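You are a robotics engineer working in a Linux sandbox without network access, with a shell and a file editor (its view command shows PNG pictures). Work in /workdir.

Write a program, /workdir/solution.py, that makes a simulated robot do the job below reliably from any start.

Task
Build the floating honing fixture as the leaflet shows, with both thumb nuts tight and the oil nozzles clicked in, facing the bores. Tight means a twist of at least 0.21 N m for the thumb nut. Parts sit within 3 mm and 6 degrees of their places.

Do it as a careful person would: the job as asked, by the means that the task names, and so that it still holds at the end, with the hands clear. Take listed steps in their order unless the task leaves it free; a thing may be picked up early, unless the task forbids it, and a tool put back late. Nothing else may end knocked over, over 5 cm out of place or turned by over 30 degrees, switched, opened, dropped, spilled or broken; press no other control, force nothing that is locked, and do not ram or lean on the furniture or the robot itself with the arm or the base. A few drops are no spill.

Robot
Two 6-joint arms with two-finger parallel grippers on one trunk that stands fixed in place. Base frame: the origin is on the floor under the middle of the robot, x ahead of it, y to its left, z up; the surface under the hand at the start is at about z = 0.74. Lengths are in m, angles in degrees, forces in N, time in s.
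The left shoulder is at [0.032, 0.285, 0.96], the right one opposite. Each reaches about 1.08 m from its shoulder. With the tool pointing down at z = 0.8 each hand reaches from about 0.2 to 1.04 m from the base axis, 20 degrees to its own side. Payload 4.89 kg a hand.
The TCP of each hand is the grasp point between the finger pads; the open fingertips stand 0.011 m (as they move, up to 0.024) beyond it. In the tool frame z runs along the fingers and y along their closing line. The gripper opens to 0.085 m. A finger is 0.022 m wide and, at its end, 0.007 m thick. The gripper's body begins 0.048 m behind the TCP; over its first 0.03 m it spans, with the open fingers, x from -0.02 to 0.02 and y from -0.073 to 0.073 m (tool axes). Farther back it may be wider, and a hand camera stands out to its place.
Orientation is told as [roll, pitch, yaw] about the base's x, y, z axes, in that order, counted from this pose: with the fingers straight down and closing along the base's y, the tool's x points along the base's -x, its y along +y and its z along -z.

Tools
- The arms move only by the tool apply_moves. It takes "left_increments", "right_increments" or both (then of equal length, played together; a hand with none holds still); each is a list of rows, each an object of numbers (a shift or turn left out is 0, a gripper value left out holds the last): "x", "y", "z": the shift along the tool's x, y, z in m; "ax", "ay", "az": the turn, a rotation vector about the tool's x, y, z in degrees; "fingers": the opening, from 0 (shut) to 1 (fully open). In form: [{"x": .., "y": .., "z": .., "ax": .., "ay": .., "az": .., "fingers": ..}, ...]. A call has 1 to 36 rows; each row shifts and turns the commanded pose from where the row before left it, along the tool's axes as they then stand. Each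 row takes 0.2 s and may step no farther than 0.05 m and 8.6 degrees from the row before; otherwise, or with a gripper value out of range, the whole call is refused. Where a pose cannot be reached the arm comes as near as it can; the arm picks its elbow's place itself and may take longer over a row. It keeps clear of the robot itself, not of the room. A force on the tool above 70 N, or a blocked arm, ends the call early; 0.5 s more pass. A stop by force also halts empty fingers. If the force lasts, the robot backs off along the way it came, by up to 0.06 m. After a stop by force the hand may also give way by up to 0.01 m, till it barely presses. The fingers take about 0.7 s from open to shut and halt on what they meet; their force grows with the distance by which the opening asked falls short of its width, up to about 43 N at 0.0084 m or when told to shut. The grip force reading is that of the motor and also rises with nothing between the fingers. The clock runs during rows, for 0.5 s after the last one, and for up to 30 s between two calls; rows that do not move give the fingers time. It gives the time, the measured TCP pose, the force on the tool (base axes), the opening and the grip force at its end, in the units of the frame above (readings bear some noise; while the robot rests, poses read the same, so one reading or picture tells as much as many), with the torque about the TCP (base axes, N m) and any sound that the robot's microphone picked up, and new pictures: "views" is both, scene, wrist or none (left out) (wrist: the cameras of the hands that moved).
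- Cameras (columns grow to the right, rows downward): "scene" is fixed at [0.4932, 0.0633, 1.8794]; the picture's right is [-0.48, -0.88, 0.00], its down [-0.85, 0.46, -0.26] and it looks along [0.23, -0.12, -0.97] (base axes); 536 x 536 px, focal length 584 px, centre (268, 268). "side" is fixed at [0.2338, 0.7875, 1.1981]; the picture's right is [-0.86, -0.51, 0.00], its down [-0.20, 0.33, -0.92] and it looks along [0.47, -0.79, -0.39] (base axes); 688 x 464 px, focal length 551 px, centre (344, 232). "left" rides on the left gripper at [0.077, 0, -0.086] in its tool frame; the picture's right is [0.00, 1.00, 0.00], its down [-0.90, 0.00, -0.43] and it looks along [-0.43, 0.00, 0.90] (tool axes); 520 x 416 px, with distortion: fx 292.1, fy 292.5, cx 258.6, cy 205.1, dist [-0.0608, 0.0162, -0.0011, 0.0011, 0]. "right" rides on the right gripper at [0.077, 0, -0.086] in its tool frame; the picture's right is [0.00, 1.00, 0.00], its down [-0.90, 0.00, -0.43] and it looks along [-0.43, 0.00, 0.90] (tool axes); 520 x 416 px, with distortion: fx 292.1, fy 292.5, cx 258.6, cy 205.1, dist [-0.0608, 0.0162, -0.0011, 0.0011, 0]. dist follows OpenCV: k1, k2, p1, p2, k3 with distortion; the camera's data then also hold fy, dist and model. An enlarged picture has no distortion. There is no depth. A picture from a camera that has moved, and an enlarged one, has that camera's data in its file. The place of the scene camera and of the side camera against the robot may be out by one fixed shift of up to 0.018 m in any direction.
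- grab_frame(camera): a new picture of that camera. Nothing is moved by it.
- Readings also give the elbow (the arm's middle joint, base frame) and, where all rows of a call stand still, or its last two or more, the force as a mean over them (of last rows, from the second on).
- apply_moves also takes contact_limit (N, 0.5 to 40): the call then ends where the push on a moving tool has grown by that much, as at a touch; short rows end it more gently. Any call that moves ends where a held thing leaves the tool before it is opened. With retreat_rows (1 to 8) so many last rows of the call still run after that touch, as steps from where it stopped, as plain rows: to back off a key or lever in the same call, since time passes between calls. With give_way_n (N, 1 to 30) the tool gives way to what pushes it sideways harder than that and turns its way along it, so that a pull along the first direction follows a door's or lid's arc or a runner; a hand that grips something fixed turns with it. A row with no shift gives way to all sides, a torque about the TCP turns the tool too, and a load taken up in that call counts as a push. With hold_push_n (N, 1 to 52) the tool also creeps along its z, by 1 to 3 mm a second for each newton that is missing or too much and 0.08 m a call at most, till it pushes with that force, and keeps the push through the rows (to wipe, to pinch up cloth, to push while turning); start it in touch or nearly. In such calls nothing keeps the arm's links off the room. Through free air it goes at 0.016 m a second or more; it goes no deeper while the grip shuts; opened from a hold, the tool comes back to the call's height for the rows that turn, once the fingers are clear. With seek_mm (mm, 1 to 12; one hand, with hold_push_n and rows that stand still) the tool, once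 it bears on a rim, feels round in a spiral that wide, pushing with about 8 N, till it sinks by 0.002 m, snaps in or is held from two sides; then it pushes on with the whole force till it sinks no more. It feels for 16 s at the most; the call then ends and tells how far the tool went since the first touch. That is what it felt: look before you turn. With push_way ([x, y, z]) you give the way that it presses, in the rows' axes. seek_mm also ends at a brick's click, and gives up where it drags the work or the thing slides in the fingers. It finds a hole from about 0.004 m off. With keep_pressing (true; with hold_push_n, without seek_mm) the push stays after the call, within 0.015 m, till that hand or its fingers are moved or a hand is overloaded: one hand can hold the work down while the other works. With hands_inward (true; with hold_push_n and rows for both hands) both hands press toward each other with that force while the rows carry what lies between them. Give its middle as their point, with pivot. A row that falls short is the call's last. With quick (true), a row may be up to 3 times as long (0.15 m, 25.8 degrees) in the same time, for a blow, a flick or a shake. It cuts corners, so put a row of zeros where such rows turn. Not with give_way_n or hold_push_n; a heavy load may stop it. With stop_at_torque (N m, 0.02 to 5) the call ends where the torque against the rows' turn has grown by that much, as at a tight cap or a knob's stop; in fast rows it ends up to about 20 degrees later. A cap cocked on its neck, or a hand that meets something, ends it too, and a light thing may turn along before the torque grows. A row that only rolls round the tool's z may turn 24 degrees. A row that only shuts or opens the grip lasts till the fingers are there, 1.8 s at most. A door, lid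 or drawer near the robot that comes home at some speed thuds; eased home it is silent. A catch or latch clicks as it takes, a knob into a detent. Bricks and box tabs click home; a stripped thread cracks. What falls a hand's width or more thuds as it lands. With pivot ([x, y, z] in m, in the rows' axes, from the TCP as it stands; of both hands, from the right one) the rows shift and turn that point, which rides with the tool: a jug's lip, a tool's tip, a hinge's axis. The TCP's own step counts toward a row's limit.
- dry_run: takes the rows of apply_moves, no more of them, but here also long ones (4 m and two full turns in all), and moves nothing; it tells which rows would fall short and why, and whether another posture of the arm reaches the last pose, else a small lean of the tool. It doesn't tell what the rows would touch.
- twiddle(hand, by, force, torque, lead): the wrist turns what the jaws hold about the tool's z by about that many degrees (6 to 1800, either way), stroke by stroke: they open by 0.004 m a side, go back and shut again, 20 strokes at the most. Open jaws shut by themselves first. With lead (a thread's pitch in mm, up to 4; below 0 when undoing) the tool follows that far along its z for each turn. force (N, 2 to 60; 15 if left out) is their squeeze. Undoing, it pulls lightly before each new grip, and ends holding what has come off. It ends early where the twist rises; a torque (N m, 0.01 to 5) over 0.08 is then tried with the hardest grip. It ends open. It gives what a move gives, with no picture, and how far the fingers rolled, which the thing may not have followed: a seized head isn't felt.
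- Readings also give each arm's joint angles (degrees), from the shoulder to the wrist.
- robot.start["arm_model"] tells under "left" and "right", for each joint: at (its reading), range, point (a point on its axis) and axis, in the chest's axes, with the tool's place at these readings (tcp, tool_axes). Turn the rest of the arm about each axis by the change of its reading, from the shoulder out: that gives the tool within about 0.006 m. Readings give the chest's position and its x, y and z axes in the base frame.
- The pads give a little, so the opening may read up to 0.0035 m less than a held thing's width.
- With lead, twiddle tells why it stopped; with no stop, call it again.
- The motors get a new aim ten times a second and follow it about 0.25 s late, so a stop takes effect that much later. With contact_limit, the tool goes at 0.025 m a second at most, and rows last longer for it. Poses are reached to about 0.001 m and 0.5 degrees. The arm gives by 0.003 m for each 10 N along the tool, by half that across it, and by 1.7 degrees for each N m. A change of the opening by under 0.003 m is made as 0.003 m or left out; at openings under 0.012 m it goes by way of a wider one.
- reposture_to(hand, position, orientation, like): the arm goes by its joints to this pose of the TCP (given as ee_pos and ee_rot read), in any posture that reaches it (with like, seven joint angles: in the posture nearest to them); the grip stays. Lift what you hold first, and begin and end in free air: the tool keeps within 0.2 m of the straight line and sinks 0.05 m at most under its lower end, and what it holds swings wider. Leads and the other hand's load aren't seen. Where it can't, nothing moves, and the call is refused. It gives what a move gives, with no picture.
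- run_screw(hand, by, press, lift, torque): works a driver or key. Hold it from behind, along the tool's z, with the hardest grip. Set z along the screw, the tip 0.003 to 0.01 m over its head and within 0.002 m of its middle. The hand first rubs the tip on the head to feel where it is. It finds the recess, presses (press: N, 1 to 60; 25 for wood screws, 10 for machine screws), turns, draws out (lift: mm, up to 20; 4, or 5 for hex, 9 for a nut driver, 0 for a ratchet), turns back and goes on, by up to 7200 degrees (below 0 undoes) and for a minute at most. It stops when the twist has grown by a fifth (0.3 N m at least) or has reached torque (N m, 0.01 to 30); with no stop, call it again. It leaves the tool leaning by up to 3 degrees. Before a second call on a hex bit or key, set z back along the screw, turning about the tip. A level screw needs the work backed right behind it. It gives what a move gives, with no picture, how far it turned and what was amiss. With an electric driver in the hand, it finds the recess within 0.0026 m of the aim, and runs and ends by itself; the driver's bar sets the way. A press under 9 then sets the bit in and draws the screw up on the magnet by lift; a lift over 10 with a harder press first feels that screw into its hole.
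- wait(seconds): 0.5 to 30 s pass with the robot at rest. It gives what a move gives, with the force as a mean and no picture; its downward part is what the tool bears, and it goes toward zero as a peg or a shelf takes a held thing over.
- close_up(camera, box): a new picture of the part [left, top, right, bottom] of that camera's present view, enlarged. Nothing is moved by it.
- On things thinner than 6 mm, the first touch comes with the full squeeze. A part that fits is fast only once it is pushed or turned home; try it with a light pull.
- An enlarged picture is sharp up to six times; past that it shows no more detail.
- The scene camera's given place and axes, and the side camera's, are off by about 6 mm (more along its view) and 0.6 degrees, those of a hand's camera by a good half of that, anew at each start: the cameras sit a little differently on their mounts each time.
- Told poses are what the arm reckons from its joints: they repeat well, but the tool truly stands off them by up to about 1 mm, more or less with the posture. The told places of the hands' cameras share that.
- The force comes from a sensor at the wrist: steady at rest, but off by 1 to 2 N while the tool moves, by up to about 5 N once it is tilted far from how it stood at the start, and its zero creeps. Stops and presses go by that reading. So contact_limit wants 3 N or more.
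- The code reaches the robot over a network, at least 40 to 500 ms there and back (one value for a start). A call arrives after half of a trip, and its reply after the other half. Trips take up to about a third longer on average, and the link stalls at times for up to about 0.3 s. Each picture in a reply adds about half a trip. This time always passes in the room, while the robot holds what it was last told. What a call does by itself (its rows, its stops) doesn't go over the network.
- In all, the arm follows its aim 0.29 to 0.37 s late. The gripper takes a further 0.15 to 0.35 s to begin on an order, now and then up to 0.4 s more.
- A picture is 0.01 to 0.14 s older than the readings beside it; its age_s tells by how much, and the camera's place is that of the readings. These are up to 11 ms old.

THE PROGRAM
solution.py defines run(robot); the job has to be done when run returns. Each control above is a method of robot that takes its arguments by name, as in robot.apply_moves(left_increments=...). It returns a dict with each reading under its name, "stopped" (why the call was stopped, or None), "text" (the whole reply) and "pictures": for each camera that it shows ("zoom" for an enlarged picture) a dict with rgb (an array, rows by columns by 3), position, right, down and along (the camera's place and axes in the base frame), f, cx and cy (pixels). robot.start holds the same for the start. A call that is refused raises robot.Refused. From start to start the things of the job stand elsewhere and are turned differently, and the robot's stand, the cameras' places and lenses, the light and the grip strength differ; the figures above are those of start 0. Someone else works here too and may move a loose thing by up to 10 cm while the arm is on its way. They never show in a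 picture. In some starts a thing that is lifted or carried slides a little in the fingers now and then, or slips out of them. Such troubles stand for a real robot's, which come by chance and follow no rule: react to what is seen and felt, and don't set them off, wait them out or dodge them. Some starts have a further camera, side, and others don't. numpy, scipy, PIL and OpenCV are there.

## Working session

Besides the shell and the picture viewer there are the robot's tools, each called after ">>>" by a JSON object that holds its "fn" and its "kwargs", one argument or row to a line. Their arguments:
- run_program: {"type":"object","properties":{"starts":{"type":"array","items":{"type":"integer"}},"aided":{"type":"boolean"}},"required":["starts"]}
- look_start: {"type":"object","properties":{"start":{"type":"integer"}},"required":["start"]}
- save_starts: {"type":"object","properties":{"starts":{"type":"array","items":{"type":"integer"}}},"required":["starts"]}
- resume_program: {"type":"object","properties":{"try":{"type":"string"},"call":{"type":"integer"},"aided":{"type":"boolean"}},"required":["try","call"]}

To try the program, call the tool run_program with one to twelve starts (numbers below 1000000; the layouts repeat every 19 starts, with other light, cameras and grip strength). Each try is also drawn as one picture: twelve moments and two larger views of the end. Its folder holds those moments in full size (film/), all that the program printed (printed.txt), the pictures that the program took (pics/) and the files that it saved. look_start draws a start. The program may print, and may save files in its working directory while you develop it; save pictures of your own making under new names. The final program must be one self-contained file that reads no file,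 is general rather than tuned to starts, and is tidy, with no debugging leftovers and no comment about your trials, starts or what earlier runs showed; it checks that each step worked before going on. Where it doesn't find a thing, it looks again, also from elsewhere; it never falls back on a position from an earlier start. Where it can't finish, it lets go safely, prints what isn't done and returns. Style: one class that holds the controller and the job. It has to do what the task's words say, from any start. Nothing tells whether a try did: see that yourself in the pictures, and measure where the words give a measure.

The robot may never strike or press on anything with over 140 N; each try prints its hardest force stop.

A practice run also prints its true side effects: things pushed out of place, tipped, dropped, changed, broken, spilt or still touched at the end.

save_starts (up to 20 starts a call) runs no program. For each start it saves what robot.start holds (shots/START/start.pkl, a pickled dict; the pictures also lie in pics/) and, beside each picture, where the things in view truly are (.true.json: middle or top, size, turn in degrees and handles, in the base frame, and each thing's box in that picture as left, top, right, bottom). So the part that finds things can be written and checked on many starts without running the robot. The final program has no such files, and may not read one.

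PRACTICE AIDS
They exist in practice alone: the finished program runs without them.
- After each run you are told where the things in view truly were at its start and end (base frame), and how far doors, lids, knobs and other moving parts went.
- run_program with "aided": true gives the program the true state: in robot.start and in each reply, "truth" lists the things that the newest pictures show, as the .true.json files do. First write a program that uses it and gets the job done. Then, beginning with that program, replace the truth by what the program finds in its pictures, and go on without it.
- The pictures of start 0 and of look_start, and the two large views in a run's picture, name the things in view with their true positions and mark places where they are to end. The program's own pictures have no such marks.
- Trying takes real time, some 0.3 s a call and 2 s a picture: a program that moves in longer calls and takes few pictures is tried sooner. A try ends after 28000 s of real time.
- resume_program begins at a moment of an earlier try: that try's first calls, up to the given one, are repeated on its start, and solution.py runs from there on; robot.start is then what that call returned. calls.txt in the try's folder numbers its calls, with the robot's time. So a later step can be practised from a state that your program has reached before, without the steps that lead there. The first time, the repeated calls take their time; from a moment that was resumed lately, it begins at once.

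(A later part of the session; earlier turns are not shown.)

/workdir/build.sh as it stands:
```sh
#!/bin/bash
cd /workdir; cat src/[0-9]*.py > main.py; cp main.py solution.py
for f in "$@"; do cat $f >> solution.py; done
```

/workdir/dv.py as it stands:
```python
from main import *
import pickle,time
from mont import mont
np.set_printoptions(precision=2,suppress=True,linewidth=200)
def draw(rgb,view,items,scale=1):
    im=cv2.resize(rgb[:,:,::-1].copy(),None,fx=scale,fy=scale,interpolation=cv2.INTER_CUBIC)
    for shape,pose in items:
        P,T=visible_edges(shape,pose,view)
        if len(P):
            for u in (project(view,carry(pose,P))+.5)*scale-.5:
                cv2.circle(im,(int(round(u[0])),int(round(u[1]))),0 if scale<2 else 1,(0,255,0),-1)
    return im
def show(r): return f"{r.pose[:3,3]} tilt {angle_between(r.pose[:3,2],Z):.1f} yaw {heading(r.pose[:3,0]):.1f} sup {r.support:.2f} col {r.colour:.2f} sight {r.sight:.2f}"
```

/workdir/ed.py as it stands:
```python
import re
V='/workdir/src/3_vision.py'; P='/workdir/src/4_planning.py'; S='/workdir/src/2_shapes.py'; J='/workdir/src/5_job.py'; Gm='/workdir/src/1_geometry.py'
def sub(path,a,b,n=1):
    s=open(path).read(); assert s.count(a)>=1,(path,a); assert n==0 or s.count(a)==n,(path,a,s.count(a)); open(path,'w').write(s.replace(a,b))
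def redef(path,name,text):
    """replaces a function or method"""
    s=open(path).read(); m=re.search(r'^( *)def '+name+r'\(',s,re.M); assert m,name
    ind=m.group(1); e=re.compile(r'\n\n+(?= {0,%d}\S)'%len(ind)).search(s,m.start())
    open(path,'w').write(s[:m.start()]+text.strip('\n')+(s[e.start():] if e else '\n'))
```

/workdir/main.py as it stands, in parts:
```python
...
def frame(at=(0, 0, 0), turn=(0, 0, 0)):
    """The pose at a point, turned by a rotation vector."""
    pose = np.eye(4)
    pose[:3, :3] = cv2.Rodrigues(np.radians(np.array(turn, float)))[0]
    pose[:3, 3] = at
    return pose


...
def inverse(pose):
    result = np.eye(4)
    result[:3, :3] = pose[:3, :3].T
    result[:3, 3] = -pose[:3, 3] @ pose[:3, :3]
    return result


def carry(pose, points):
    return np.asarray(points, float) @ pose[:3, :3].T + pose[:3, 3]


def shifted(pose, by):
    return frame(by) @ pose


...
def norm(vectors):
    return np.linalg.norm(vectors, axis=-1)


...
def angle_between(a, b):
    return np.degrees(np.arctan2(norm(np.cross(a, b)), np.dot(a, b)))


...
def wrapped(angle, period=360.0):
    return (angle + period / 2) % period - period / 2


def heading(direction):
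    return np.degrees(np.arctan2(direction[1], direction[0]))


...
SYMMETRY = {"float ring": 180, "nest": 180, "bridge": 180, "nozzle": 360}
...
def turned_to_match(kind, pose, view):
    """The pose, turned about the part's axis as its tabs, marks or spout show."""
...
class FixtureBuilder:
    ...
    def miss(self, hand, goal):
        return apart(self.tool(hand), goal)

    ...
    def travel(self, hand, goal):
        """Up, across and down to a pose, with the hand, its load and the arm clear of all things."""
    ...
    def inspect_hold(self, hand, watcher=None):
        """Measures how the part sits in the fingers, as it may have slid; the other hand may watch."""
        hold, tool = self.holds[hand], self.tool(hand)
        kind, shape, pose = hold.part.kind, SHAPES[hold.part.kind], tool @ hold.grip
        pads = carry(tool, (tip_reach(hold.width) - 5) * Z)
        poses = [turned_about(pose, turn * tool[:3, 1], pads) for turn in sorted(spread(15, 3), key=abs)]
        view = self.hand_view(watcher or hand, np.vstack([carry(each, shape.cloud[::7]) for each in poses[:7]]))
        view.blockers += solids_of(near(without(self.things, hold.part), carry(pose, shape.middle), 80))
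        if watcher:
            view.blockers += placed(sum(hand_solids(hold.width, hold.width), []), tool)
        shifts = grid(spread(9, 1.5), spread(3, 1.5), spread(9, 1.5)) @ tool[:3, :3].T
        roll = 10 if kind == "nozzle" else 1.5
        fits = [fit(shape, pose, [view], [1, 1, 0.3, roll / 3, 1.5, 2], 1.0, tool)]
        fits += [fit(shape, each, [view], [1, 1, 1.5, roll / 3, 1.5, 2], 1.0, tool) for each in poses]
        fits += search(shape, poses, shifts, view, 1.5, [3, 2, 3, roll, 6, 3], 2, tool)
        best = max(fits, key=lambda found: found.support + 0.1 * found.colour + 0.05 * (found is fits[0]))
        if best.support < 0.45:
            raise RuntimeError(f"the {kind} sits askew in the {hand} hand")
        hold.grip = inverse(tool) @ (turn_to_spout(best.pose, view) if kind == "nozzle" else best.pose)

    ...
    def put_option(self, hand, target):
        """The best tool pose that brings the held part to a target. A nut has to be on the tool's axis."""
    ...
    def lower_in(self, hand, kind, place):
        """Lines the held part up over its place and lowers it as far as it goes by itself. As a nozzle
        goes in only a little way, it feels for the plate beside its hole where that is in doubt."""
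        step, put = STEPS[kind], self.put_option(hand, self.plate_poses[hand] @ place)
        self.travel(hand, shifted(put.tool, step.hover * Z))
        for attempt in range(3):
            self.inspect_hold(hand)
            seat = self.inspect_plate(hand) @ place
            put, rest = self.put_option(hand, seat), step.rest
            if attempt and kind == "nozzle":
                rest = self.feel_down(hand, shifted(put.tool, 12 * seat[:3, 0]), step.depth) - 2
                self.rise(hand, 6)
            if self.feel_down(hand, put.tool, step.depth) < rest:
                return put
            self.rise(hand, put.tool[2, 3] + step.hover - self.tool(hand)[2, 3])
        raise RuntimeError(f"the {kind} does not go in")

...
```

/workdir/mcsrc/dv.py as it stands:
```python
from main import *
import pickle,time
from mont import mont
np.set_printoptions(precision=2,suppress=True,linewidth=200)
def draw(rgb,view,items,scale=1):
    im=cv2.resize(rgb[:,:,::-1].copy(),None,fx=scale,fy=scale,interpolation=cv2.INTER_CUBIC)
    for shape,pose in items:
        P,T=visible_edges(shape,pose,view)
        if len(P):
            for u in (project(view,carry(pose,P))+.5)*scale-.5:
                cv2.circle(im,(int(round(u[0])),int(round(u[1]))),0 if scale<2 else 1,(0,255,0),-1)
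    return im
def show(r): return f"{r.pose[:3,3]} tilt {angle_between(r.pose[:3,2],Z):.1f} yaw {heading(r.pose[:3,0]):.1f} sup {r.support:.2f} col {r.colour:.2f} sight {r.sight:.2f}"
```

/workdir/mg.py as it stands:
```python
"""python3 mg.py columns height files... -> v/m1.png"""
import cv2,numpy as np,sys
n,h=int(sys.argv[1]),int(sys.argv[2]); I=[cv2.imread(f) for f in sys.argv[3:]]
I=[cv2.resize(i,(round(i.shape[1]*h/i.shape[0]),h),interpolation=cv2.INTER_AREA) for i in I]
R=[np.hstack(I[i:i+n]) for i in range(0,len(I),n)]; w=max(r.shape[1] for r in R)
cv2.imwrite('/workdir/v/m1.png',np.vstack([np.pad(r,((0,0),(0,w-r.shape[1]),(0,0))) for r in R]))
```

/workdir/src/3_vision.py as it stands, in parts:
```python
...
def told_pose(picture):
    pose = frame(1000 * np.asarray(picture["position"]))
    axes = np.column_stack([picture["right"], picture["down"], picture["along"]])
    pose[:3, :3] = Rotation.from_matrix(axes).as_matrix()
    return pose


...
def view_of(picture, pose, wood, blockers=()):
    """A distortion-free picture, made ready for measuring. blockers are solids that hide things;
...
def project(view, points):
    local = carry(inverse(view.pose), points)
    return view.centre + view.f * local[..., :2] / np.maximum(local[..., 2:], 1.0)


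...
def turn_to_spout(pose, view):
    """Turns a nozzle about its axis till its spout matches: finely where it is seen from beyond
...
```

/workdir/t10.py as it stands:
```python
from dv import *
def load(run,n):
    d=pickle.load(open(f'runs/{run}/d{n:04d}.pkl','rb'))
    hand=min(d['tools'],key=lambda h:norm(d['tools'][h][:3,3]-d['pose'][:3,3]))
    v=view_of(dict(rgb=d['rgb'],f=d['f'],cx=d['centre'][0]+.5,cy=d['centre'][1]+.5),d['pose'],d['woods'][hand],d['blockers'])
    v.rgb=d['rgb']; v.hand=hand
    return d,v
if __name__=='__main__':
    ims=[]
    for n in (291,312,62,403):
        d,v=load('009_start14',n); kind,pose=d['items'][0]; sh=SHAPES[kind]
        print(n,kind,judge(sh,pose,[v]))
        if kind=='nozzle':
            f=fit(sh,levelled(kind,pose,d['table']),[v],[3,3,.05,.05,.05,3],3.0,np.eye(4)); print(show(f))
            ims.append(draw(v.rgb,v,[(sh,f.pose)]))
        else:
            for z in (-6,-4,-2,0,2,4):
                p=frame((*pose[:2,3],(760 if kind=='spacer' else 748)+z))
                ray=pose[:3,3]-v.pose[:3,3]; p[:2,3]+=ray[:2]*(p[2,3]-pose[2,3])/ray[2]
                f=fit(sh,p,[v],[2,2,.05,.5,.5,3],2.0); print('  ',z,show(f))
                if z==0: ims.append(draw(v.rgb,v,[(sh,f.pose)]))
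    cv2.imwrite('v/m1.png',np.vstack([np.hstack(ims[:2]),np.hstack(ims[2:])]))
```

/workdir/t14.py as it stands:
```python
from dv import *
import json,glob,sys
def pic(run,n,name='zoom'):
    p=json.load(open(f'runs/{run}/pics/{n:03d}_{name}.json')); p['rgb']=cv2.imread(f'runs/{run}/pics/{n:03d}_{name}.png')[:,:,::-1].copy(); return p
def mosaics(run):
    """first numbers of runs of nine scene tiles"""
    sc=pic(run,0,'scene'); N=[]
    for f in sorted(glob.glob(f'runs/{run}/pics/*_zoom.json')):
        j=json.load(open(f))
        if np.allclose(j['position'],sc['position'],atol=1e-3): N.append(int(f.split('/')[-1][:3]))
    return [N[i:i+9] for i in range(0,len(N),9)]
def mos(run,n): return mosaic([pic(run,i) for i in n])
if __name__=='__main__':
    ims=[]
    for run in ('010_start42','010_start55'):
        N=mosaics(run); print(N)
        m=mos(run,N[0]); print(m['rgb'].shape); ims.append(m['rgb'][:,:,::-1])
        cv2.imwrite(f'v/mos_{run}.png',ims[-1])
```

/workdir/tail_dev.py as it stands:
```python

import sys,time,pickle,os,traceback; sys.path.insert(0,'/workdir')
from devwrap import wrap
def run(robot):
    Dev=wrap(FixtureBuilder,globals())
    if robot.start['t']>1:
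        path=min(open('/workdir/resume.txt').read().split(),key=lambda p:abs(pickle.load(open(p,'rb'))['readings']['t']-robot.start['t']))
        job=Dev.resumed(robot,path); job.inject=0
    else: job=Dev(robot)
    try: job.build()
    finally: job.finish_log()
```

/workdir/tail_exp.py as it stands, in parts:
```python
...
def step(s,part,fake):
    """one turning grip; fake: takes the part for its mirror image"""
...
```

```bash
cd /workdir && sed -n '/^\[9[0-9] /,/^\[235 /p' runs/025_start198/log.txt | grep -v CHECK | cut -c1-170 | head -70; python3 mg.py 3 400 runs/025_start198/d0125*.jpg runs/025_start198/d0157*.jpg runs/025_start198/d0158*.jpg runs/025_start198/d0171*.jpg runs/025_start198/d0172*.jpg $(ls runs/025_start198/d0*seat_float_ring.jpg | head -1)
```

```text
[93 177s] closed 54.0 of 54.0 F [0.5, 0.9, 2.2] 36.6
[98 185s] hold float ring shift [ 0.1  0.9 -1. ] [-0.1 -0.2 -0. ] sup=0.89 col=0.98 sig=0.96 mer=0.88
[99 185s] plate [ 0.3 -0.1  0. ][ 0.  -0.  -0.1] sup=0.87 col=0.97 sig=0.46 mer=0.86
[103 192s] feel float ring 0.5 F [-0.2, 0.2, -0.7]
[103 192s] IN float ring off [ 0.1 -0.1  0.5] cost 0.1 [810.3  36.9 781.9] tilt0.2 yaw134.5 F [-0.2, 0.2, -0.7]
[107 197s] SEAT left float ring [0.5 0.  0.5] tilt0.6 yaw-0.2 sup=0.94 col=0.98 sig=0.96 mer=0.92
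[110 202s] inspect left float ring [784.4 458.9 739.7] tilt0.0 yaw60.9 moved [ 1.4 -2.5 -0.3] sup=0.71 col=0.98 sig=0.98 mer=0.70
[110 202s] GRASP left float ring (0, 2, 75, 0) cost 0.4 open 68.0
[114 210s] closed 54.0 of 54.0 F [-0.3, 0.2, 0.5] 37.2
[118 218s] hold float ring shift [ 0.3  0.4 -0.4] [ 0.2  0.1 -0.1] sup=0.95 col=0.96 sig=0.97 mer=0.92
[119 218s] plate [ 0.  -0.6  0. ][0. 0. 0.] sup=0.88 col=0.97 sig=0.46 mer=0.87
[121 223s] feel float ring 0.0 F [-0.5, 0.3, 0.4]
[121 223s] IN float ring off [ 0.4 -0.1  0. ] cost 0.8 [809.9 -37.  782.5] tilt0.2 yaw74.7 F [-0.5, 0.3, 0.4]
[125 227s] SEAT left float ring [ 0.1 -0.5  0.4] tilt0.3 yaw-0.2 sup=0.95 col=0.98 sig=0.94 mer=0.94
[127 231s] inspect left nest [686.3  20.8 739.7] tilt0.0 yaw73.0 moved [ 2.  -1.2 -0.8] sup=0.73 col=0.99 sig=0.96 mer=0.72
[129 235s] inspect left nest [686.5  21.3 739.7] tilt0.0 yaw73.1 moved [0.2 0.5 0. ] sup=0.80 col=0.99 sig=0.96 mer=0.80
[129 235s] GRASP left nest (0, 3, 135, 0) cost 0.0 open 68.0
[132 242s] !!! the fingers met something beside the nest
[144 251s] survey [('nest', 694, 80, 750, 1.0, 0.98)] lack {}
[146 262s] inspect left nest [696.1  78.9 739.7] tilt0.0 yaw73.4 moved [ 2.3 -1.5 -1.2] sup=0.74 col=0.99 sig=0.96 mer=0.73
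[148 266s] inspect left nest [695.8  79.3 739.7] tilt0.0 yaw73.5 moved [-0.3  0.4  0. ] sup=0.78 col=0.99 sig=0.96 mer=0.78
[148 266s] GRASP left nest (0, 3, 135, 0) cost 0.0 open 68.0
[153 276s] closed 54.0 of 54.0 F [0.3, 0.1, -0.3] 36.6
[157 282s] hold nest shift [1.2 0.3 1.3] [-0.1  0.5 -1.5] sup=0.82 col=0.99 sig=0.95 mer=0.81
[158 282s] plate [0.3 0.  0. ][-0. -0. -0.] sup=0.93 col=0.98 sig=0.39 mer=0.92
[162 289s] feel nest 4.4 F [-0.4, 0.8, 0.8]
[164 290s] hold nest shift [-0.3  0.1  0. ] [-0.1  0.5 -0.1] sup=0.82 col=0.99 sig=0.95 mer=0.81
[165 290s] plate [ 0.3 -0.2 -0. ][-0.   0.  -0.1] sup=0.93 col=0.96 sig=0.39 mer=0.90
[169 296s] feel nest 4.6 F [-0.2, 0.5, -0.3]
[171 298s] hold nest shift [-0.1  0.2 -0.3] [ 0.   0.1 -0.1] sup=0.82 col=0.99 sig=0.95 mer=0.81
[172 298s] plate [ 0.6 -0.3  0. ][-0. -0. -0.] sup=0.93 col=0.96 sig=0.39 mer=0.91
[176 304s] feel nest 4.7 F [0.3, 0.3, -0.1]
[177 305s] !!! the nest does not go in
[184 317s] ASIDE nest [670.5  39.8 739.7] tilt0.0 yaw0.1
[195 324s] survey [] lack {}
[198 336s] inspect left nest [670.4  39.9 739.7] tilt0.0 yaw172.6 moved [-0.1  0.1  0. ] sup=0.73 col=0.99 sig=0.96 mer=0.72
[198 336s] GRASP left nest (0, 3, 135, 0) cost 0.4 open 68.0
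[202 344s] closed 54.0 of 54.0 F [-0.7, 0.3, 0.4] 36.6
[207 349s] hold nest shift [ 0.1  0.7 -0.8] [-0.2  0.1 -0.1] sup=0.86 col=0.99 sig=0.95 mer=0.85
[208 349s] plate [ 0.3 -0.1  0. ][-0.  -0.  -0.1] sup=0.93 col=0.97 sig=0.38 mer=0.91
[212 356s] feel nest 0.5 F [0.1, 0.1, 0.1]
[212 356s] IN nest off [ 0.4 -0.6  0.5] cost 0.1 [810.   37.1 794.4] tilt0.3 yaw134.8 F [0.1, 0.1, 0.1]
[216 361s] SEAT left nest [ 0.4 -0.3  0.5] tilt0.3 yaw0.1 sup=0.95 col=0.99 sig=0.95 mer=0.94
[219 366s] inspect left nest [940.7 422.  739.7] tilt0.0 yaw59.8 moved [ 1.3 -2.  -0.1] sup=0.75 col=0.99 sig=0.96 mer=0.75
[221 369s] inspect left nest [940.6 422.2 739.7] tilt0.0 yaw59.9 moved [-0.   0.2  0. ] sup=0.75 col=0.99 sig=0.96 mer=0.74
[221 369s] GRASP left nest (0, 3, 135, 0) cost 0.9 open 68.0
[225 378s] closed 54.0 of 54.0 F [0.4, 0.1, 0.3] 36.5
[230 385s] hold nest shift [ 1.1  0.9 -0.8] [-0.2  0.1 -0.1] sup=0.87 col=0.97 sig=0.95 mer=0.85
[231 385s] plate [0.3 0.2 0. ][ 0. -0. -0.] sup=0.88 col=0.94 sig=0.33 mer=0.85
[235 392s] feel nest 0.4 F [-0.6, 0.4, 5.2]
```

View /workdir/v/m1.png

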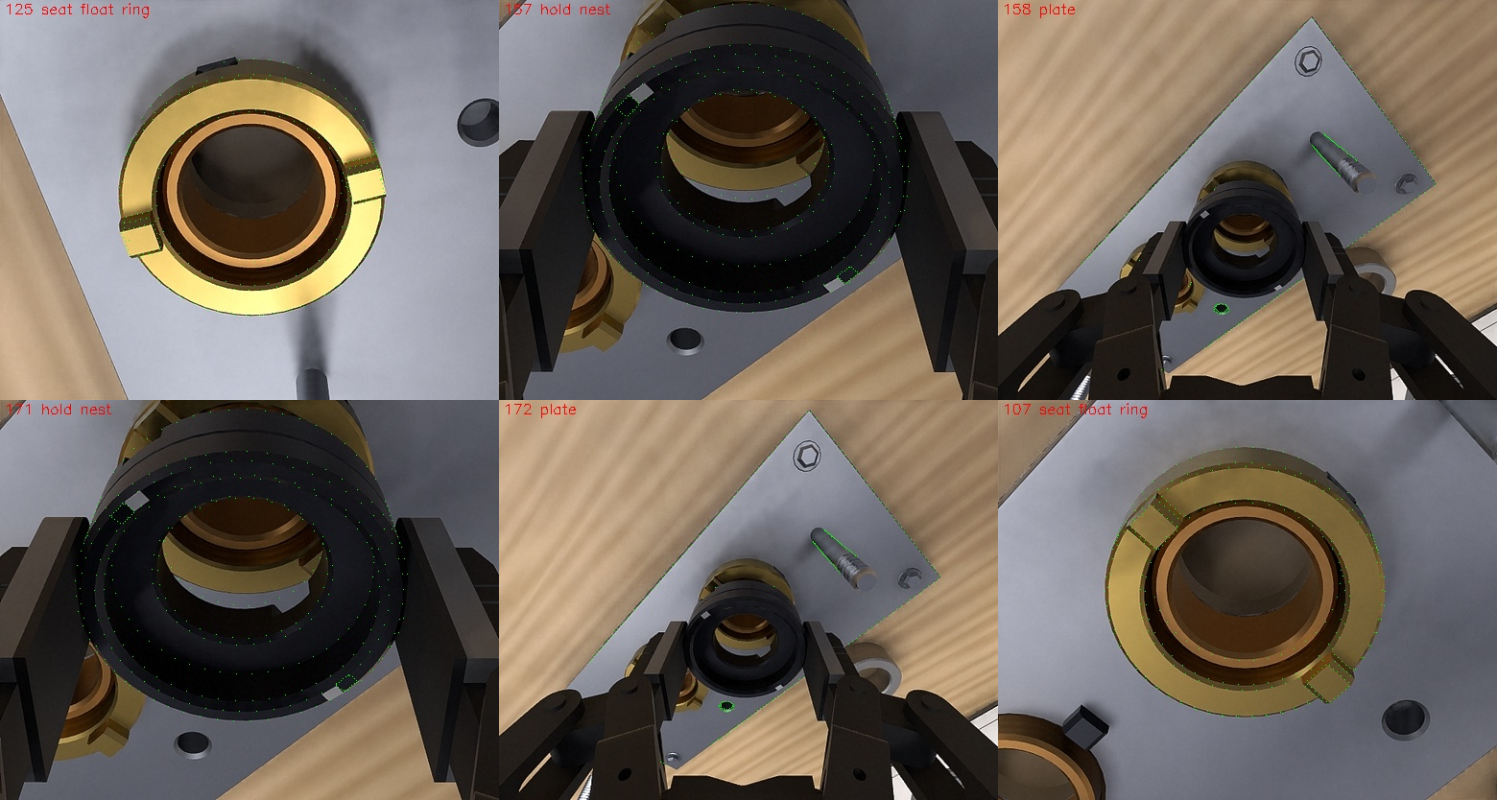

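```bash
cd /workdir && cat > t42.py <<'EOF'
from t10 import *
import glob,sys
n=0; D=[]
for f in sorted(glob.glob(f'runs/02[1-5]*/d*_hold_{sys.argv[1]}.jpg')):
    run=f.split('/')[1]; k=int(f.split('/')[2][1:5])
    try: d,v=load(run,k)
    except Exception: continue
    kind,pose=d['items'][0]; n+=1
    b=turned_to_match(kind,pose,v); w=inverse(pose)@b; t=wrapped(heading(w[:3,0]),180); D.append([t,norm(w[:3,3]),angle_between(w[:3,2],Z)])
    if abs(t)>1.5 or D[-1][1]>.7: print(f,np.round(D[-1],1),flush=True)
print(n,np.abs(D).mean(0),np.percentile(np.abs(D),95,axis=0))
EOF
(timeout 550 python3 t42.py nest & timeout 550 python3 t42.py float_ring; wait)
```

```text
runs/021_start132/d0206_hold_nest.jpg [-0.9  0.8  0.4]
runs/022_start135/d0173_hold_nest.jpg [0.3 0.7 0.9]
runs/022_start141/d0132_hold_nest.jpg [-4.3  0.1  0.4]
runs/022_start141/d0139_hold_nest.jpg [-7.6  0.3  0.1]
runs/022_start141/d0146_hold_nest.jpg [-8.3  0.3  0.3]
runs/022_start141/d0180_hold_nest.jpg [-0.1  0.9  0.5]
runs/022_start141/d0205_hold_nest.jpg [-66.5   1.6   1.6]
runs/022_start141/d0210_hold_nest.jpg [-66.6   1.9   0.8]
runs/025_start198/d0157_hold_nest.jpg [-7.3  0.2  0.3]
105 [0.05 0.18 0.22] [0.13 0.4  0.53]
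runs/025_start198/d0164_hold_nest.jpg [-7.5  0.1  0.1]
runs/025_start198/d0171_hold_nest.jpg [-7.5  0.1  0.1]
109 [1.69 0.21 0.22] [7.39 0.46 0.6 ]
```

```bash
cd /workdir && python3 mg.py 3 400 runs/022_start141/d0146*.jpg runs/022_start141/d0205*.jpg runs/022_start141/d0210*.jpg; sed -n '/^\[19[0-9] /,/^\[22[0-9] /p' runs/022_start141/log.txt | cut -c1-170 | head -20
```

```text
[191 328s] inspect left nest [941.5 421.1 739.9] tilt0.0 yaw-148.9 moved [ 0.3 -0.7 -0.1] sup=0.78 col=0.99 sig=0.96 mer=0.77
[193 331s] inspect left nest [941.6 421.4 739.9] tilt0.0 yaw76.8 moved [0.2 0.3 0. ] sup=0.84 col=0.97 sig=0.96 mer=0.82
[195 334s] inspect left nest [941.4 421.5 739.9] tilt0.0 yaw-52.9 moved [-0.2  0.2  0. ] sup=0.81 col=0.97 sig=0.96 mer=0.79
[196 337s] GRASP left nest (0, 3, 135, 0) cost 1.7 open 68.0
[200 344s] closed 53.6 of 54.0 F [0.7, 0.5, 0.3] 31.0
[205 352s] hold nest shift [-0.   0.3  0.1] [-0.1  1.7  0.7] sup=0.87 col=0.95 sig=0.95 mer=0.84
[206 352s] plate [ 0.4 -0.2  0. ][ 0. -0. -0.] sup=0.84 col=0.94 sig=0.36 mer=0.81
[210 358s] hold nest shift [-0.2  0.2  0.2] [-0.   0.7 -0. ] sup=0.87 col=0.97 sig=0.95 mer=0.85
[211 358s] plate [ 0.8 -0.3  0. ][-0. -0. -0.] sup=0.82 col=0.94 sig=0.35 mer=0.79
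[213 364s] IN nest off [-0.1 -0.1  2.9] cost 0.5 [810.6 -37.  795.4] tilt2.3 yaw135.4 F [-0.5, -0.1, 0.9]
[217 368s] SEAT left nest [0.7 0.  0.8] tilt2.5 yaw141.9 sup=0.84 col=0.99 sig=0.96 mer=0.83
[217 368s] !!! the nest is turned the wrong way
[228 376s] survey [('nest', 992, 694, 766, 0.6, 0.55)] lack {}
```

View /workdir/v/m1.png

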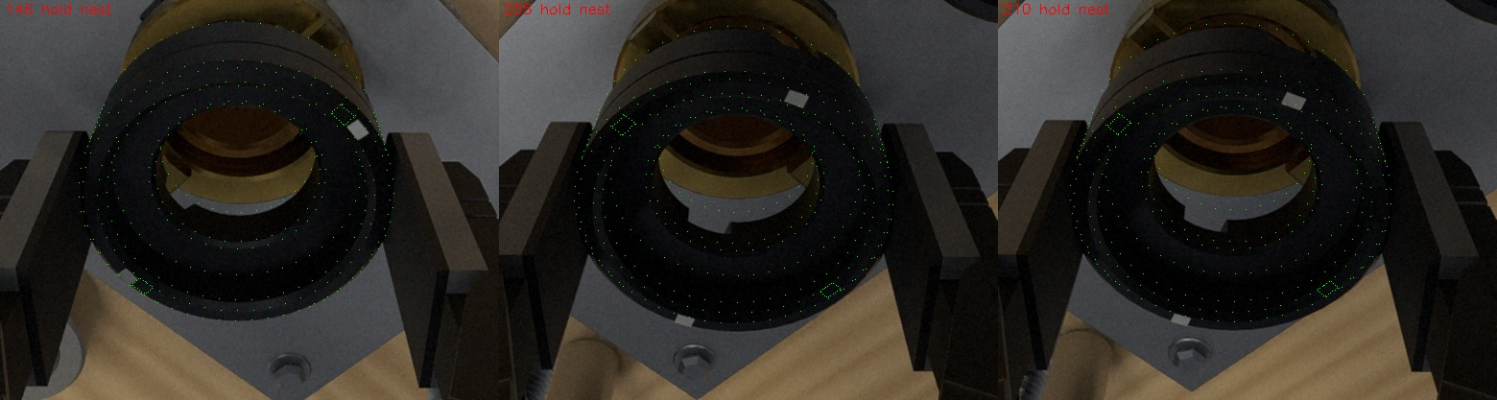

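```bash
cd /workdir && python3 - <<'EOF'
from ed import *
sub(J,'''(turn_to_spout(best.pose, view) if kind == "nozzle" else best.pose)''','''(turned_to_match(kind, best.pose, view) if kind in SYMMETRY else best.pose)''')
sub(J,'''            put, rest = self.put_option(hand, seat), step.rest
''','''            put, rest = self.put_option(hand, seat), step.rest
            if self.miss(hand, shifted(put.tool, step.hover * Z)) > 45:
                self.travel(hand, shifted(put.tool, step.hover * Z))
''')
EOF
./build.sh tail_dev.py; grep -h "feel nozzle" runs/025*/log.txt | awk '{print $5}' | sort -n | tr '\n' ' '; echo; grep -h -i "SEAT.*nozzle" runs/025*/log.txt | cut -c1-100; grep -h "force on the tool\|70" runs/025_start190/log.txt | grep "~" | cut -c1-300
```

```text
5.4 5.6 5.6 5.8 5.8 5.9 6.0 6.0 6.0 6.1 6.1 6.2 6.3 6.3 6.4 6.4 6.7 7.1 7.2 7.3 7.4 7.5 7.8 8.2 8.2 8.5 8.9 11.2 11.6 12.0 
[453 1161s] SEAT left nozzle [-0.8 -0.5 -0.4] tilt1.4 yaw0.3 sup=0.81 col=0.98 sig=0.72 mer=0.80
[558 1352s] SEAT left nozzle [0.4 0.2 0.4] tilt1.1 yaw-0.2 sup=0.82 col=0.98 sig=0.79 mer=0.81
[411 1189s] SEAT left nozzle [-2.  -0.3 -0.1] tilt0.6 yaw0.1 sup=0.82 col=0.98 sig=0.81 mer=0.81
[475 1340s] SEAT right nozzle [-2.9 -0.4  0.4] tilt0.4 yaw-0.0 sup=0.76 col=0.98 sig=0.79 mer=0.75
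[415 1071s] SEAT left nozzle [-3.4 -0.8 -1.7] tilt1.4 yaw-0.3 sup=0.72 col=0.98 sig=0.79 mer=0.72
[481 1210s] SEAT right nozzle [-4.6 -0.4  0.1] tilt1.7 yaw-0.1 sup=0.70 col=0.98 sig=0.79 mer=0.69
[435 1130s] SEAT left nozzle [-0.6 -0.4 -0.4] tilt0.7 yaw-0.8 sup=0.81 col=0.98 sig=0.78 mer=0.80
[483 1221s] SEAT left nozzle [ 0.  -0.3  0.1] tilt0.8 yaw-0.5 sup=0.82 col=0.98 sig=0.79 mer=0.81
[468 1139s] SEAT left nozzle [-0.4 -0.4 -0.3] tilt0.5 yaw-0.9 sup=0.78 col=0.98 sig=0.79 mer=0.77
[517 1226s] SEAT left nozzle [-1.  -0.3  0.6] tilt0.0 yaw-0.1 sup=0.76 col=0.98 sig=0.79 mer=0.75
[384 1134s] SEAT left nozzle [-0.3 -0.2 -0.4] tilt1.3 yaw-1.1 sup=0.78 col=0.98 sig=0.72 mer=0.77
[478 1337s] SEAT left nozzle [ 0.  -0.1 -0. ] tilt1.2 yaw-11.2 sup=0.80 col=0.98 sig=0.66 mer=0.79
[489 1355s] SEAT left nozzle [ 0.1 -0.1 -0.2] tilt1.1 yaw0.1 sup=0.82 col=0.98 sig=0.79 mer=0.81
[474 1341s] SEAT left nozzle [-0.5 -0.2 -0.1] tilt1.6 yaw0.6 sup=0.76 col=0.98 sig=0.79 mer=0.75
[525 1451s] SEAT left nozzle [-0.3 -0.2 -0.2] tilt1.0 yaw0.2 sup=0.79 col=0.98 sig=0.79 mer=0.78
[457 1299s] SEAT left nozzle [-0.8  0.1 -0. ] tilt1.3 yaw0.1 sup=0.84 col=0.98 sig=0.80 mer=0.83
[547 1498s] SEAT left nozzle [ 0.8 -0.2  1.2] tilt0.7 yaw-0.2 sup=0.84 col=0.98 sig=0.75 mer=0.83
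[418 1148s] SEAT left nozzle [-5.6 -0.9 -0.8] tilt2.1 yaw-0.6 sup=0.72 col=0.98 sig=0.80 mer=0.71
[477 1269s] SEAT left nozzle [-5.4 -0.9 -0.4] tilt2.3 yaw0.2 sup=0.70 col=0.98 sig=0.79 mer=0.69
[517 1243s] SEAT left nozzle [ 0.  -0.1  0. ] tilt1.7 yaw-0.5 sup=0.84 col=0.98 sig=0.79 mer=0.83
[553 1316s] SEAT right nozzle [-1.3  0.2  0.3] tilt0.1 yaw0.6 sup=0.76 col=0.98 sig=0.79 mer=0.75
[436 1174s] SEAT left nozzle [-0.3  0.   0.1] tilt0.2 yaw1.2 sup=0.76 col=0.98 sig=0.73 mer=0.75
[539 1374s] SEAT right nozzle [-0.9 -0.1  0.5] tilt1.7 yaw-0.1 sup=0.78 col=0.98 sig=0.79 mer=0.77
[522 1300s] SEAT left nozzle [-0.6  0.1 -0.2] tilt0.4 yaw0.2 sup=0.74 col=0.98 sig=0.66 mer=0.73
[586 1430s] SEAT right nozzle [-3.2  1.2 -0.1] tilt1.2 yaw-0.8 sup=0.63 col=0.98 sig=0.78 mer=0.62
[470 1333s]   ~ apply_moves {'hold_push_n': 15, 'push_way': [0.0006340536657743207, 0.0017587737187417395, 0.9999982523439508]} [0.8614, -0.086, 0.8707] F [-0.5, -0.5, 15.2] T [0.03, 0.11, 0.01] op 0.0 
[472 1336s]   ~ apply_moves {'hold_push_n': 35, 'push_way': [0.0006340536657743207, 0.0017587737187417395, 0.9999982523439508]} [0.8623, -0.0862, 0.8661] F [-1.1, -0.3, 2.8] T [0.05, 0.01, 0.02] op 0.0 heard: snap | stops so far: 1, the hardest at 70 N | stopped in row 5 (right hand): the force on t
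```

```bash
cd /workdir && grep -h "hardest at" runs/02*/log.txt | grep -o "hardest at [0-9]* N" | sort | uniq -c; grep -h "hardest at" runs/025*/log.txt | grep "stopped in row" | cut -c1-520 | head -5; for s in 190 191 193 195 197; do grep -h "hold_push_n': [1-5][0-9]\|contact_limit': 30" runs/025_start$s/log.txt | sed "s/'push_way[^}]*//" | cut -c1-170; done
```

```text
     19 hardest at 70 N
[472 1336s]   ~ apply_moves {'hold_push_n': 35, 'push_way': [0.0006340536657743207, 0.0017587737187417395, 0.9999982523439508]} [0.8623, -0.0862, 0.8661] F [-1.1, -0.3, 2.8] T [0.05, 0.01, 0.02] op 0.0 heard: snap | stops so far: 1, the hardest at 70 N | stopped in row 5 (right hand): the force on the tool passed its limit at 70 N (the readings are from after the stop); the commanded pose is now the measured one
[412 1068s]   ~ apply_moves {'hold_push_n': 35, 'push_way': [0.19246482604030954, 0.0056992253330127125, 0.9812873226368903]} [0.8603, -0.0132, 0.867] F [-1.0, 1.3, 2.1] T [-0.12, 0.18, -0.08] op 0.0 heard: snap | stops so far: 1, the hardest at 70 N | stopped in row 4 (left hand): the force on the tool passed its limit at 70 N (the readings are from after the stop); the commanded pose is now the measured one
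[514 1222s]   ~ apply_moves {'hold_push_n': 35, 'push_way': [-0.027501672484971307, -0.0012665104921321833, 0.9996209551433498]} [0.8627, 0.0628, 0.8663] F [-1.0, -0.5, 0.7] T [0.1, -0.17, -0.02] op 0.0 heard: snap | stops so far: 1, the hardest at 70 N | stopped in row 2 (left hand): the force on the tool passed its limit at 70 N (the readings are from after the stop); the commanded pose is now the measured one
[471 1337s]   ~ apply_moves {'hold_push_n': 35, 'push_way': [-0.00994933220263077, -0.0007043611652958633, 0.9999502560948068]} [0.8617, 0.1356, 0.867] F [-0.6, 1.0, 1.7] T [-0.06, 0.15, 0.0] op 0.0 heard: snap | stops so far: 1, the hardest at 70 N | stopped in row 3 (left hand): the force on the tool passed its limit at 70 N (the readings are from after the stop); the commanded pose is now the measured one
[474 1266s]   ~ apply_moves {'hold_push_n': 25, 'push_way': [-0.0022092295737096467, 0.00311055406784493, 0.9999927218525549]} [0.861, 0.0627, 0.866] F [-0.6, 2.2, -0.5] T [-0.27, -0.05, 0.0] op 0.0 heard: snap | stops so far: 1, the hardest at 70 N | stopped in row 6 (left hand): the force on the tool passed its limit at 70 N (the readings are from after the stop); the commanded pose is now the measured one
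[406 1182s]   ~ apply_moves {'hold_push_n': 15, } [0.8581, -0.0143, 0.871] F [-1.3, -0.1, 15.3] T [0.05, -0.06, 0.02] op 0.0 
[407 1184s]   ~ apply_moves {'hold_push_n': 25, } [0.8576, -0.0142, 0.8665] F [-2.6, 0.6, 21.4] T [0.06, -0.06, 0.0] op 0.0 heard: snap
[470 1333s]   ~ apply_moves {'hold_push_n': 15, } [0.8614, -0.086, 0.8707] F [-0.5, -0.5, 15.2] T [0.03, 0.11, 0.01] op 0.0 
[471 1335s]   ~ apply_moves {'hold_push_n': 25, } [0.862, -0.0858, 0.8697] F [-1.1, -0.6, 24.0] T [0.04, 0.08, 0.01] op 0.0 
[472 1336s]   ~ apply_moves {'hold_push_n': 35, } [0.8623, -0.0862, 0.8661] F [-1.1, -0.3, 2.8] T [0.05, 0.01, 0.02] op 0.0 heard: snap | stops so far: 1, the hardest at 
[410 1065s]   ~ apply_moves {'hold_push_n': 15, } [0.8594, -0.0128, 0.8714] F [0.7, 0.5, 15.7] T [-0.13, 0.26, -0.07] op 0.0 
[411 1067s]   ~ apply_moves {'hold_push_n': 25, } [0.86, -0.013, 0.8703] F [0.4, 0.5, 23.3] T [-0.17, 0.3, -0.08] op 0.0 
[412 1068s]   ~ apply_moves {'hold_push_n': 35, } [0.8603, -0.0132, 0.867] F [-1.0, 1.3, 2.1] T [-0.12, 0.18, -0.08] op 0.0 heard: snap | stops so far: 1, the hardest at 
[476 1204s]   ~ apply_moves {'hold_push_n': 15, } [0.8624, -0.0855, 0.8709] F [-0.6, -0.4, 15.6] T [-0.02, 0.13, -0.02] op 0.0 stops so far: 1, the hardest at 70 N
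[477 1206s]   ~ apply_moves {'hold_push_n': 25, } [0.8624, -0.0859, 0.8668] F [-3.7, -0.7, 24.8] T [-0.11, 0.17, -0.01] op 0.0 heard: snap | stops so far: 1, the hardest 
[462 1133s]   ~ apply_moves {'contact_limit': 30} [0.862, 0.1369, 0.8435] F [-2.0, 1.4, 16.4] T [0.16, -0.14, -0.01] op 0.016 heard: snap
[512 1220s]   ~ apply_moves {'hold_push_n': 15, } [0.8624, 0.0632, 0.87] F [0.3, -0.5, 14.9] T [0.06, -0.22, 0.0] op 0.0 
[513 1221s]   ~ apply_moves {'hold_push_n': 25, } [0.863, 0.063, 0.8696] F [-0.4, -0.4, 24.9] T [0.08, -0.14, 0.0] op 0.0 
[514 1222s]   ~ apply_moves {'hold_push_n': 35, } [0.8627, 0.0628, 0.8663] F [-1.0, -0.5, 0.7] T [0.1, -0.17, -0.02] op 0.0 heard: snap | stops so far: 1, the hardest at 
[469 1334s]   ~ apply_moves {'hold_push_n': 15, } [0.8614, 0.1361, 0.8712] F [0.1, 0.6, 15.0] T [-0.02, 0.18, -0.01] op 0.0 
[470 1336s]   ~ apply_moves {'hold_push_n': 25, } [0.8624, 0.1356, 0.8705] F [-0.2, 1.0, 24.0] T [-0.06, 0.21, -0.01] op 0.0 
[471 1337s]   ~ apply_moves {'hold_push_n': 35, } [0.8617, 0.1356, 0.867] F [-0.6, 1.0, 1.7] T [-0.06, 0.15, 0.0] op 0.0 heard: snap | stops so far: 1, the hardest at 70 
[519 1442s]   ~ apply_moves {'hold_push_n': 15, } [0.8606, 0.0613, 0.8716] F [0.1, 1.7, 14.2] T [-0.09, 0.2, -0.02] op 0.0 stops so far: 1, the hardest at 70 N
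[520 1444s]   ~ apply_moves {'hold_push_n': 25, } [0.8608, 0.0612, 0.8692] F [-0.3, 0.3, 22.9] T [0.03, 0.26, 0.0] op 0.0 stops so far: 1, the hardest at 70 N
[521 1446s]   ~ apply_moves {'hold_push_n': 35, } [0.8605, 0.0613, 0.8671] F [-1.6, 1.7, 34.3] T [0.05, 0.43, 0.01] op 0.0 heard: snap | stops so far: 1, the hardest at 7
[412 1139s]   ~ apply_moves {'hold_push_n': 15, } [0.8596, 0.1358, 0.8705] F [-0.4, 1.4, 14.6] T [-0.12, 0.06, -0.01] op 0.0 
[413 1141s]   ~ apply_moves {'hold_push_n': 25, } [0.8602, 0.1359, 0.8701] F [-0.9, 1.2, 24.3] T [-0.1, 0.07, 0.0] op 0.0 
[414 1143s]   ~ apply_moves {'hold_push_n': 35, } [0.8603, 0.1358, 0.8659] F [-3.3, 1.3, 35.1] T [-0.13, 0.06, 0.02] op 0.0 heard: snap
[473 1264s]   ~ apply_moves {'hold_push_n': 15, } [0.8614, 0.0623, 0.8702] F [-1.4, 2.1, 13.6] T [-0.17, -0.04, 0.02] op 0.0 
[474 1266s]   ~ apply_moves {'hold_push_n': 25, } [0.861, 0.0627, 0.866] F [-0.6, 2.2, -0.5] T [-0.27, -0.05, 0.0] op 0.0 heard: snap | stops so far: 1, the hardest at 70
```

```bash
cd /workdir && grep -h "twiddle" runs/025_start19[01]/log.txt | cut -c1-420; grep -h "twiddle" runs/02[345]*/log.txt | grep -o "|[^|]*$" | sed 's/[0-9.]\+/N/g' | sort | uniq -c; grep -l crack runs/02*/log.txt
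```

```text
[337 754s]   ~ twiddle {'hand': 'right', 'by': 900, 'torque': 0.3, 'lead': 1.25} [0.8097, -0.1415, 0.85] F [-0.3, -0.8, 0.2] T [0.1, -0.04, 0.0] op 0.0472 fingers rolled: 900.0 | strokes: 6
[338 821s]   ~ twiddle {'hand': 'right', 'by': 900, 'torque': 0.3, 'lead': 1.25} [0.8097, -0.1418, 0.8479] F [-0.7, -0.5, 0.0] T [0.08, -0.1, -0.01] op 0.0472 fingers rolled: 900.0 | strokes: 6
[339 860s]   ~ twiddle {'hand': 'right', 'by': 900, 'torque': 0.3, 'lead': 1.25} [0.8097, -0.1417, 0.8477] F [-0.5, -0.9, 0.5] T [0.12, -0.07, 0.0] op 0.0472 fingers rolled: 253.0 | strokes: 4 | stopped: the twist at the wrist rose to the torque asked for
[340 873s]   ~ twiddle {'hand': 'right', 'by': 900, 'torque': 0.3, 'lead': 1.25} [0.8097, -0.1417, 0.8477] F [-0.4, -0.3, -0.1] T [0.05, -0.07, -0.01] op 0.0472 fingers rolled: 0.0 | strokes: 2 | stopped: the twist at the wrist rose to the torque asked for
[362 976s]   ~ twiddle {'hand': 'right', 'by': 900, 'torque': 0.3, 'lead': 1.25} [0.8113, 0.0432, 0.8502] F [-0.8, -0.8, -0.2] T [0.1, -0.12, 0.01] op 0.0472 fingers rolled: 890.0 | strokes: 6
[363 1044s]   ~ twiddle {'hand': 'right', 'by': 900, 'torque': 0.3, 'lead': 1.25} [0.8101, 0.0426, 0.848] F [0.2, -0.1, 0.2] T [0.0, 0.01, 0.0] op 0.0472 fingers rolled: 900.0 | strokes: 6
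[364 1082s]   ~ twiddle {'hand': 'right', 'by': 900, 'torque': 0.3, 'lead': 1.25} [0.8098, 0.0422, 0.8476] F [-0.2, -1.0, 0.3] T [0.11, -0.03, 0.0] op 0.0472 fingers rolled: 255.0 | strokes: 4 | stopped: the twist at the wrist rose to the torque asked for
[365 1095s]   ~ twiddle {'hand': 'right', 'by': 900, 'torque': 0.3, 'lead': 1.25} [0.8099, 0.0422, 0.8475] F [-0.3, -0.1, -0.1] T [0.01, -0.05, 0.01] op 0.0472 fingers rolled: 0.0 | strokes: 2 | stopped: the twist at the wrist rose to the torque asked for
[330 642s]   ~ twiddle {'hand': 'right', 'by': 900, 'torque': 0.3, 'lead': 1.25} [0.8107, -0.1429, 0.8501] F [-0.1, -0.9, -0.9] T [0.1, 0.01, -0.01] op 0.0472 fingers rolled: 900.0 | strokes: 6
[331 708s]   ~ twiddle {'hand': 'right', 'by': 900, 'torque': 0.3, 'lead': 1.25} [0.8108, -0.1433, 0.8485] F [-0.3, 0.0, -0.7] T [-0.01, -0.01, -0.02] op 0.0472 fingers rolled: 900.0 | strokes: 6
[332 745s]   ~ twiddle {'hand': 'right', 'by': 900, 'torque': 0.3, 'lead': 1.25} [0.8108, -0.1433, 0.8482] F [-0.7, -0.5, -0.6] T [0.01, -0.08, 0.0] op 0.0472 fingers rolled: 251.0 | strokes: 4 | stopped: the twist at the wrist rose to the torque asked for
[333 759s]   ~ twiddle {'hand': 'right', 'by': 900, 'torque': 0.3, 'lead': 1.25} [0.8109, -0.1431, 0.8483] F [-1.0, -0.1, -0.5] T [-0.01, -0.12, -0.03] op 0.0472 fingers rolled: 0.0 | strokes: 2 | stopped: the twist at the wrist rose to the torque asked for
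[353 855s]   ~ twiddle {'hand': 'right', 'by': 900, 'torque': 0.3, 'lead': 1.25} [0.8118, 0.0414, 0.8518] F [-0.9, 0.0, -0.5] T [-0.06, -0.11, -0.01] op 0.0472 fingers rolled: 900.0 | strokes: 6
[354 924s]   ~ twiddle {'hand': 'right', 'by': 900, 'torque': 0.3, 'lead': 1.25} [0.8116, 0.0426, 0.849] F [-1.1, -0.1, -0.2] T [-0.02, -0.14, 0.01] op 0.0472 fingers rolled: 900.0 | strokes: 6
[355 962s]   ~ twiddle {'hand': 'right', 'by': 900, 'torque': 0.3, 'lead': 1.25} [0.8105, 0.0412, 0.849] F [-0.1, -0.1, -0.5] T [0.0, -0.02, 0.0] op 0.0472 fingers rolled: 246.0 | strokes: 4 | stopped: the twist at the wrist rose to the torque asked for
[356 974s]   ~ twiddle {'hand': 'right', 'by': 900, 'torque': 0.3, 'lead': 1.25} [0.8106, 0.0411, 0.849] F [-0.4, -0.6, -1.3] T [0.05, -0.05, -0.01] op 0.0472 fingers rolled: 0.0 | strokes: 2 | stopped: the twist at the wrist rose to the torque asked for
    140 | stopped: the twist at the wrist rose to the torque asked for
    140 | strokes: N
```

```bash
cd /workdir && ls v | head -60; ls | head -100; du -sh runs; df -h /workdir | tail -1
```

```text
a.png
b.png
c.png
m1.png
mos_010_start42.png
mos_010_start55.png
C10.npy
__pycache__
a.out
b.out
build.sh
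devlib.py
devwrap.py
dv.py
e1.py
e10.py
e11.py
e12.py
e13.py
e14.py
e15.py
e2.py
e3.py
e4.py
e5.py
e6.py
e7.py
e8.py
e9.py
ed.py
geo.py
main.py
main_old.py
mc
mc.py
mc0.out
mc1.out
mcd.py
mcsrc
mcv.py
mem.log
mg.py
mont.py
o0.txt
o1.txt
pics
r0.out
r1.out
rep.py
resume.txt
runs
s1.out
s2.out
shots
showlog.py
sim.py
simall.sh
solution.py
src
src_v1
src_v2
src_v3
src_v4
src_v5
start0
t1.py
t10.py
t11.py
t12.py
t13.py
t14.py
t15.py
t16.py
t17.py
t18.py
t19.py
t2.py
t20.py
t21.py
t22.py
t23.py
t24.py
t25.py
t26.py
t27.py
t28.py
t29.py
t3.py
t30.py
t31.py
t32.py
t33.py
t34.py
t35.py
t36.py
t37.py
t37b.py
t38.py
t39.py
t4.py
t40.py
t41.py
t42.py
t5.py
t6.py
11G	runs
/dev/vda        252G   12G   70G  15% /
```

```bash
cd /workdir; ls shots | head -50; ls pics | head
```

```text
0
1
10
11
12
13
14
15
16
17
18
2
3
4
5
6
7
8
9
```

```bash
cd /workdir && cat t15.py | head -30; cat > t43.py <<'EOF'
from t15 import *
ims=[]
for run in sys.argv[1:]:
    m=mos(run,mosaics(run)[0]); import glob
    ck=pickle.load(open(sorted(glob.glob(f'runs/{run}/ck*.pkl'),key=lambda p:int(p.split('ck')[-1][:-4]))[0],'rb'))
    v=view_of(m,told_pose(m)@ck['corrections']['scene'],ck['woods']['scene'])
    L=[t for t in ck['things'] if t.kind=='leaflet'][0]
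    lean=frame((0,0,12),-58.5*Y)
    c=project(v,carry(L.pose@lean,np.array([(297,210,0),(297,-210,0),(0,-210,0),(0,210,0.)])))
    H=cv2.getPerspectiveTransform(c.astype(np.float32),np.float32([(0,0),(840,0),(840,594),(0,594)]))
    ims.append(cv2.warpPerspective(m['rgb'][:,:,::-1],H,(840,594),flags=cv2.INTER_CUBIC))
cv2.imwrite('v/m1.png',np.vstack([np.hstack(ims[:2]),np.hstack(ims[2:])]))
EOF
python3 t43.py 025_start190 025_start193 025_start196 025_start200
```

```text
from t14 import *
from t3 import truth
def world(m):
    w=wood_chroma(m['rgb']); v=view_of(m,told_pose(m),w)
    P=find_plate(v,740)[0].pose
    P=frame((*P[:2,3],760),Z*heading(P[:3,0]))
    fit(SHAPES['plate'],P,[v],[.01]*6,4,mount_slack=[15,15,15,.6,.6,.6])
    plate=Record(kind='plate',pose=P,loose=False)
    return v,[plate]+find_surroundings(v,plate)
if __name__=='__main__':
  for run,s in (('010_start42',42),('010_start55',55)):
    m=mos(run,mosaics(run)[0]); v,T=world(m)
    for t in truth(s):
        if t['name']=='spacer sleeve':
            c=np.array(t['centre'])*1000; c[2]=740
            A=grid(spread(14,2),spread(14,2))+c
            r=search(SHAPES['spacer'],[np.eye(4)],A,v,2.0,[3,3,2,4,4,4],1)[0]
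            size=1+2*int(10/pixel_size(v,c)); sh=cv2.blur((v.colours&GREY>0).astype(np.float32),(size,size))
            print(s,c,show(r),'merit %.2f'%r.merit,[float(pixel_values(sh,project(v,r.pose[None,:3,3]+h*Z),0)[0].round(2)) for h in (21,43)])
```

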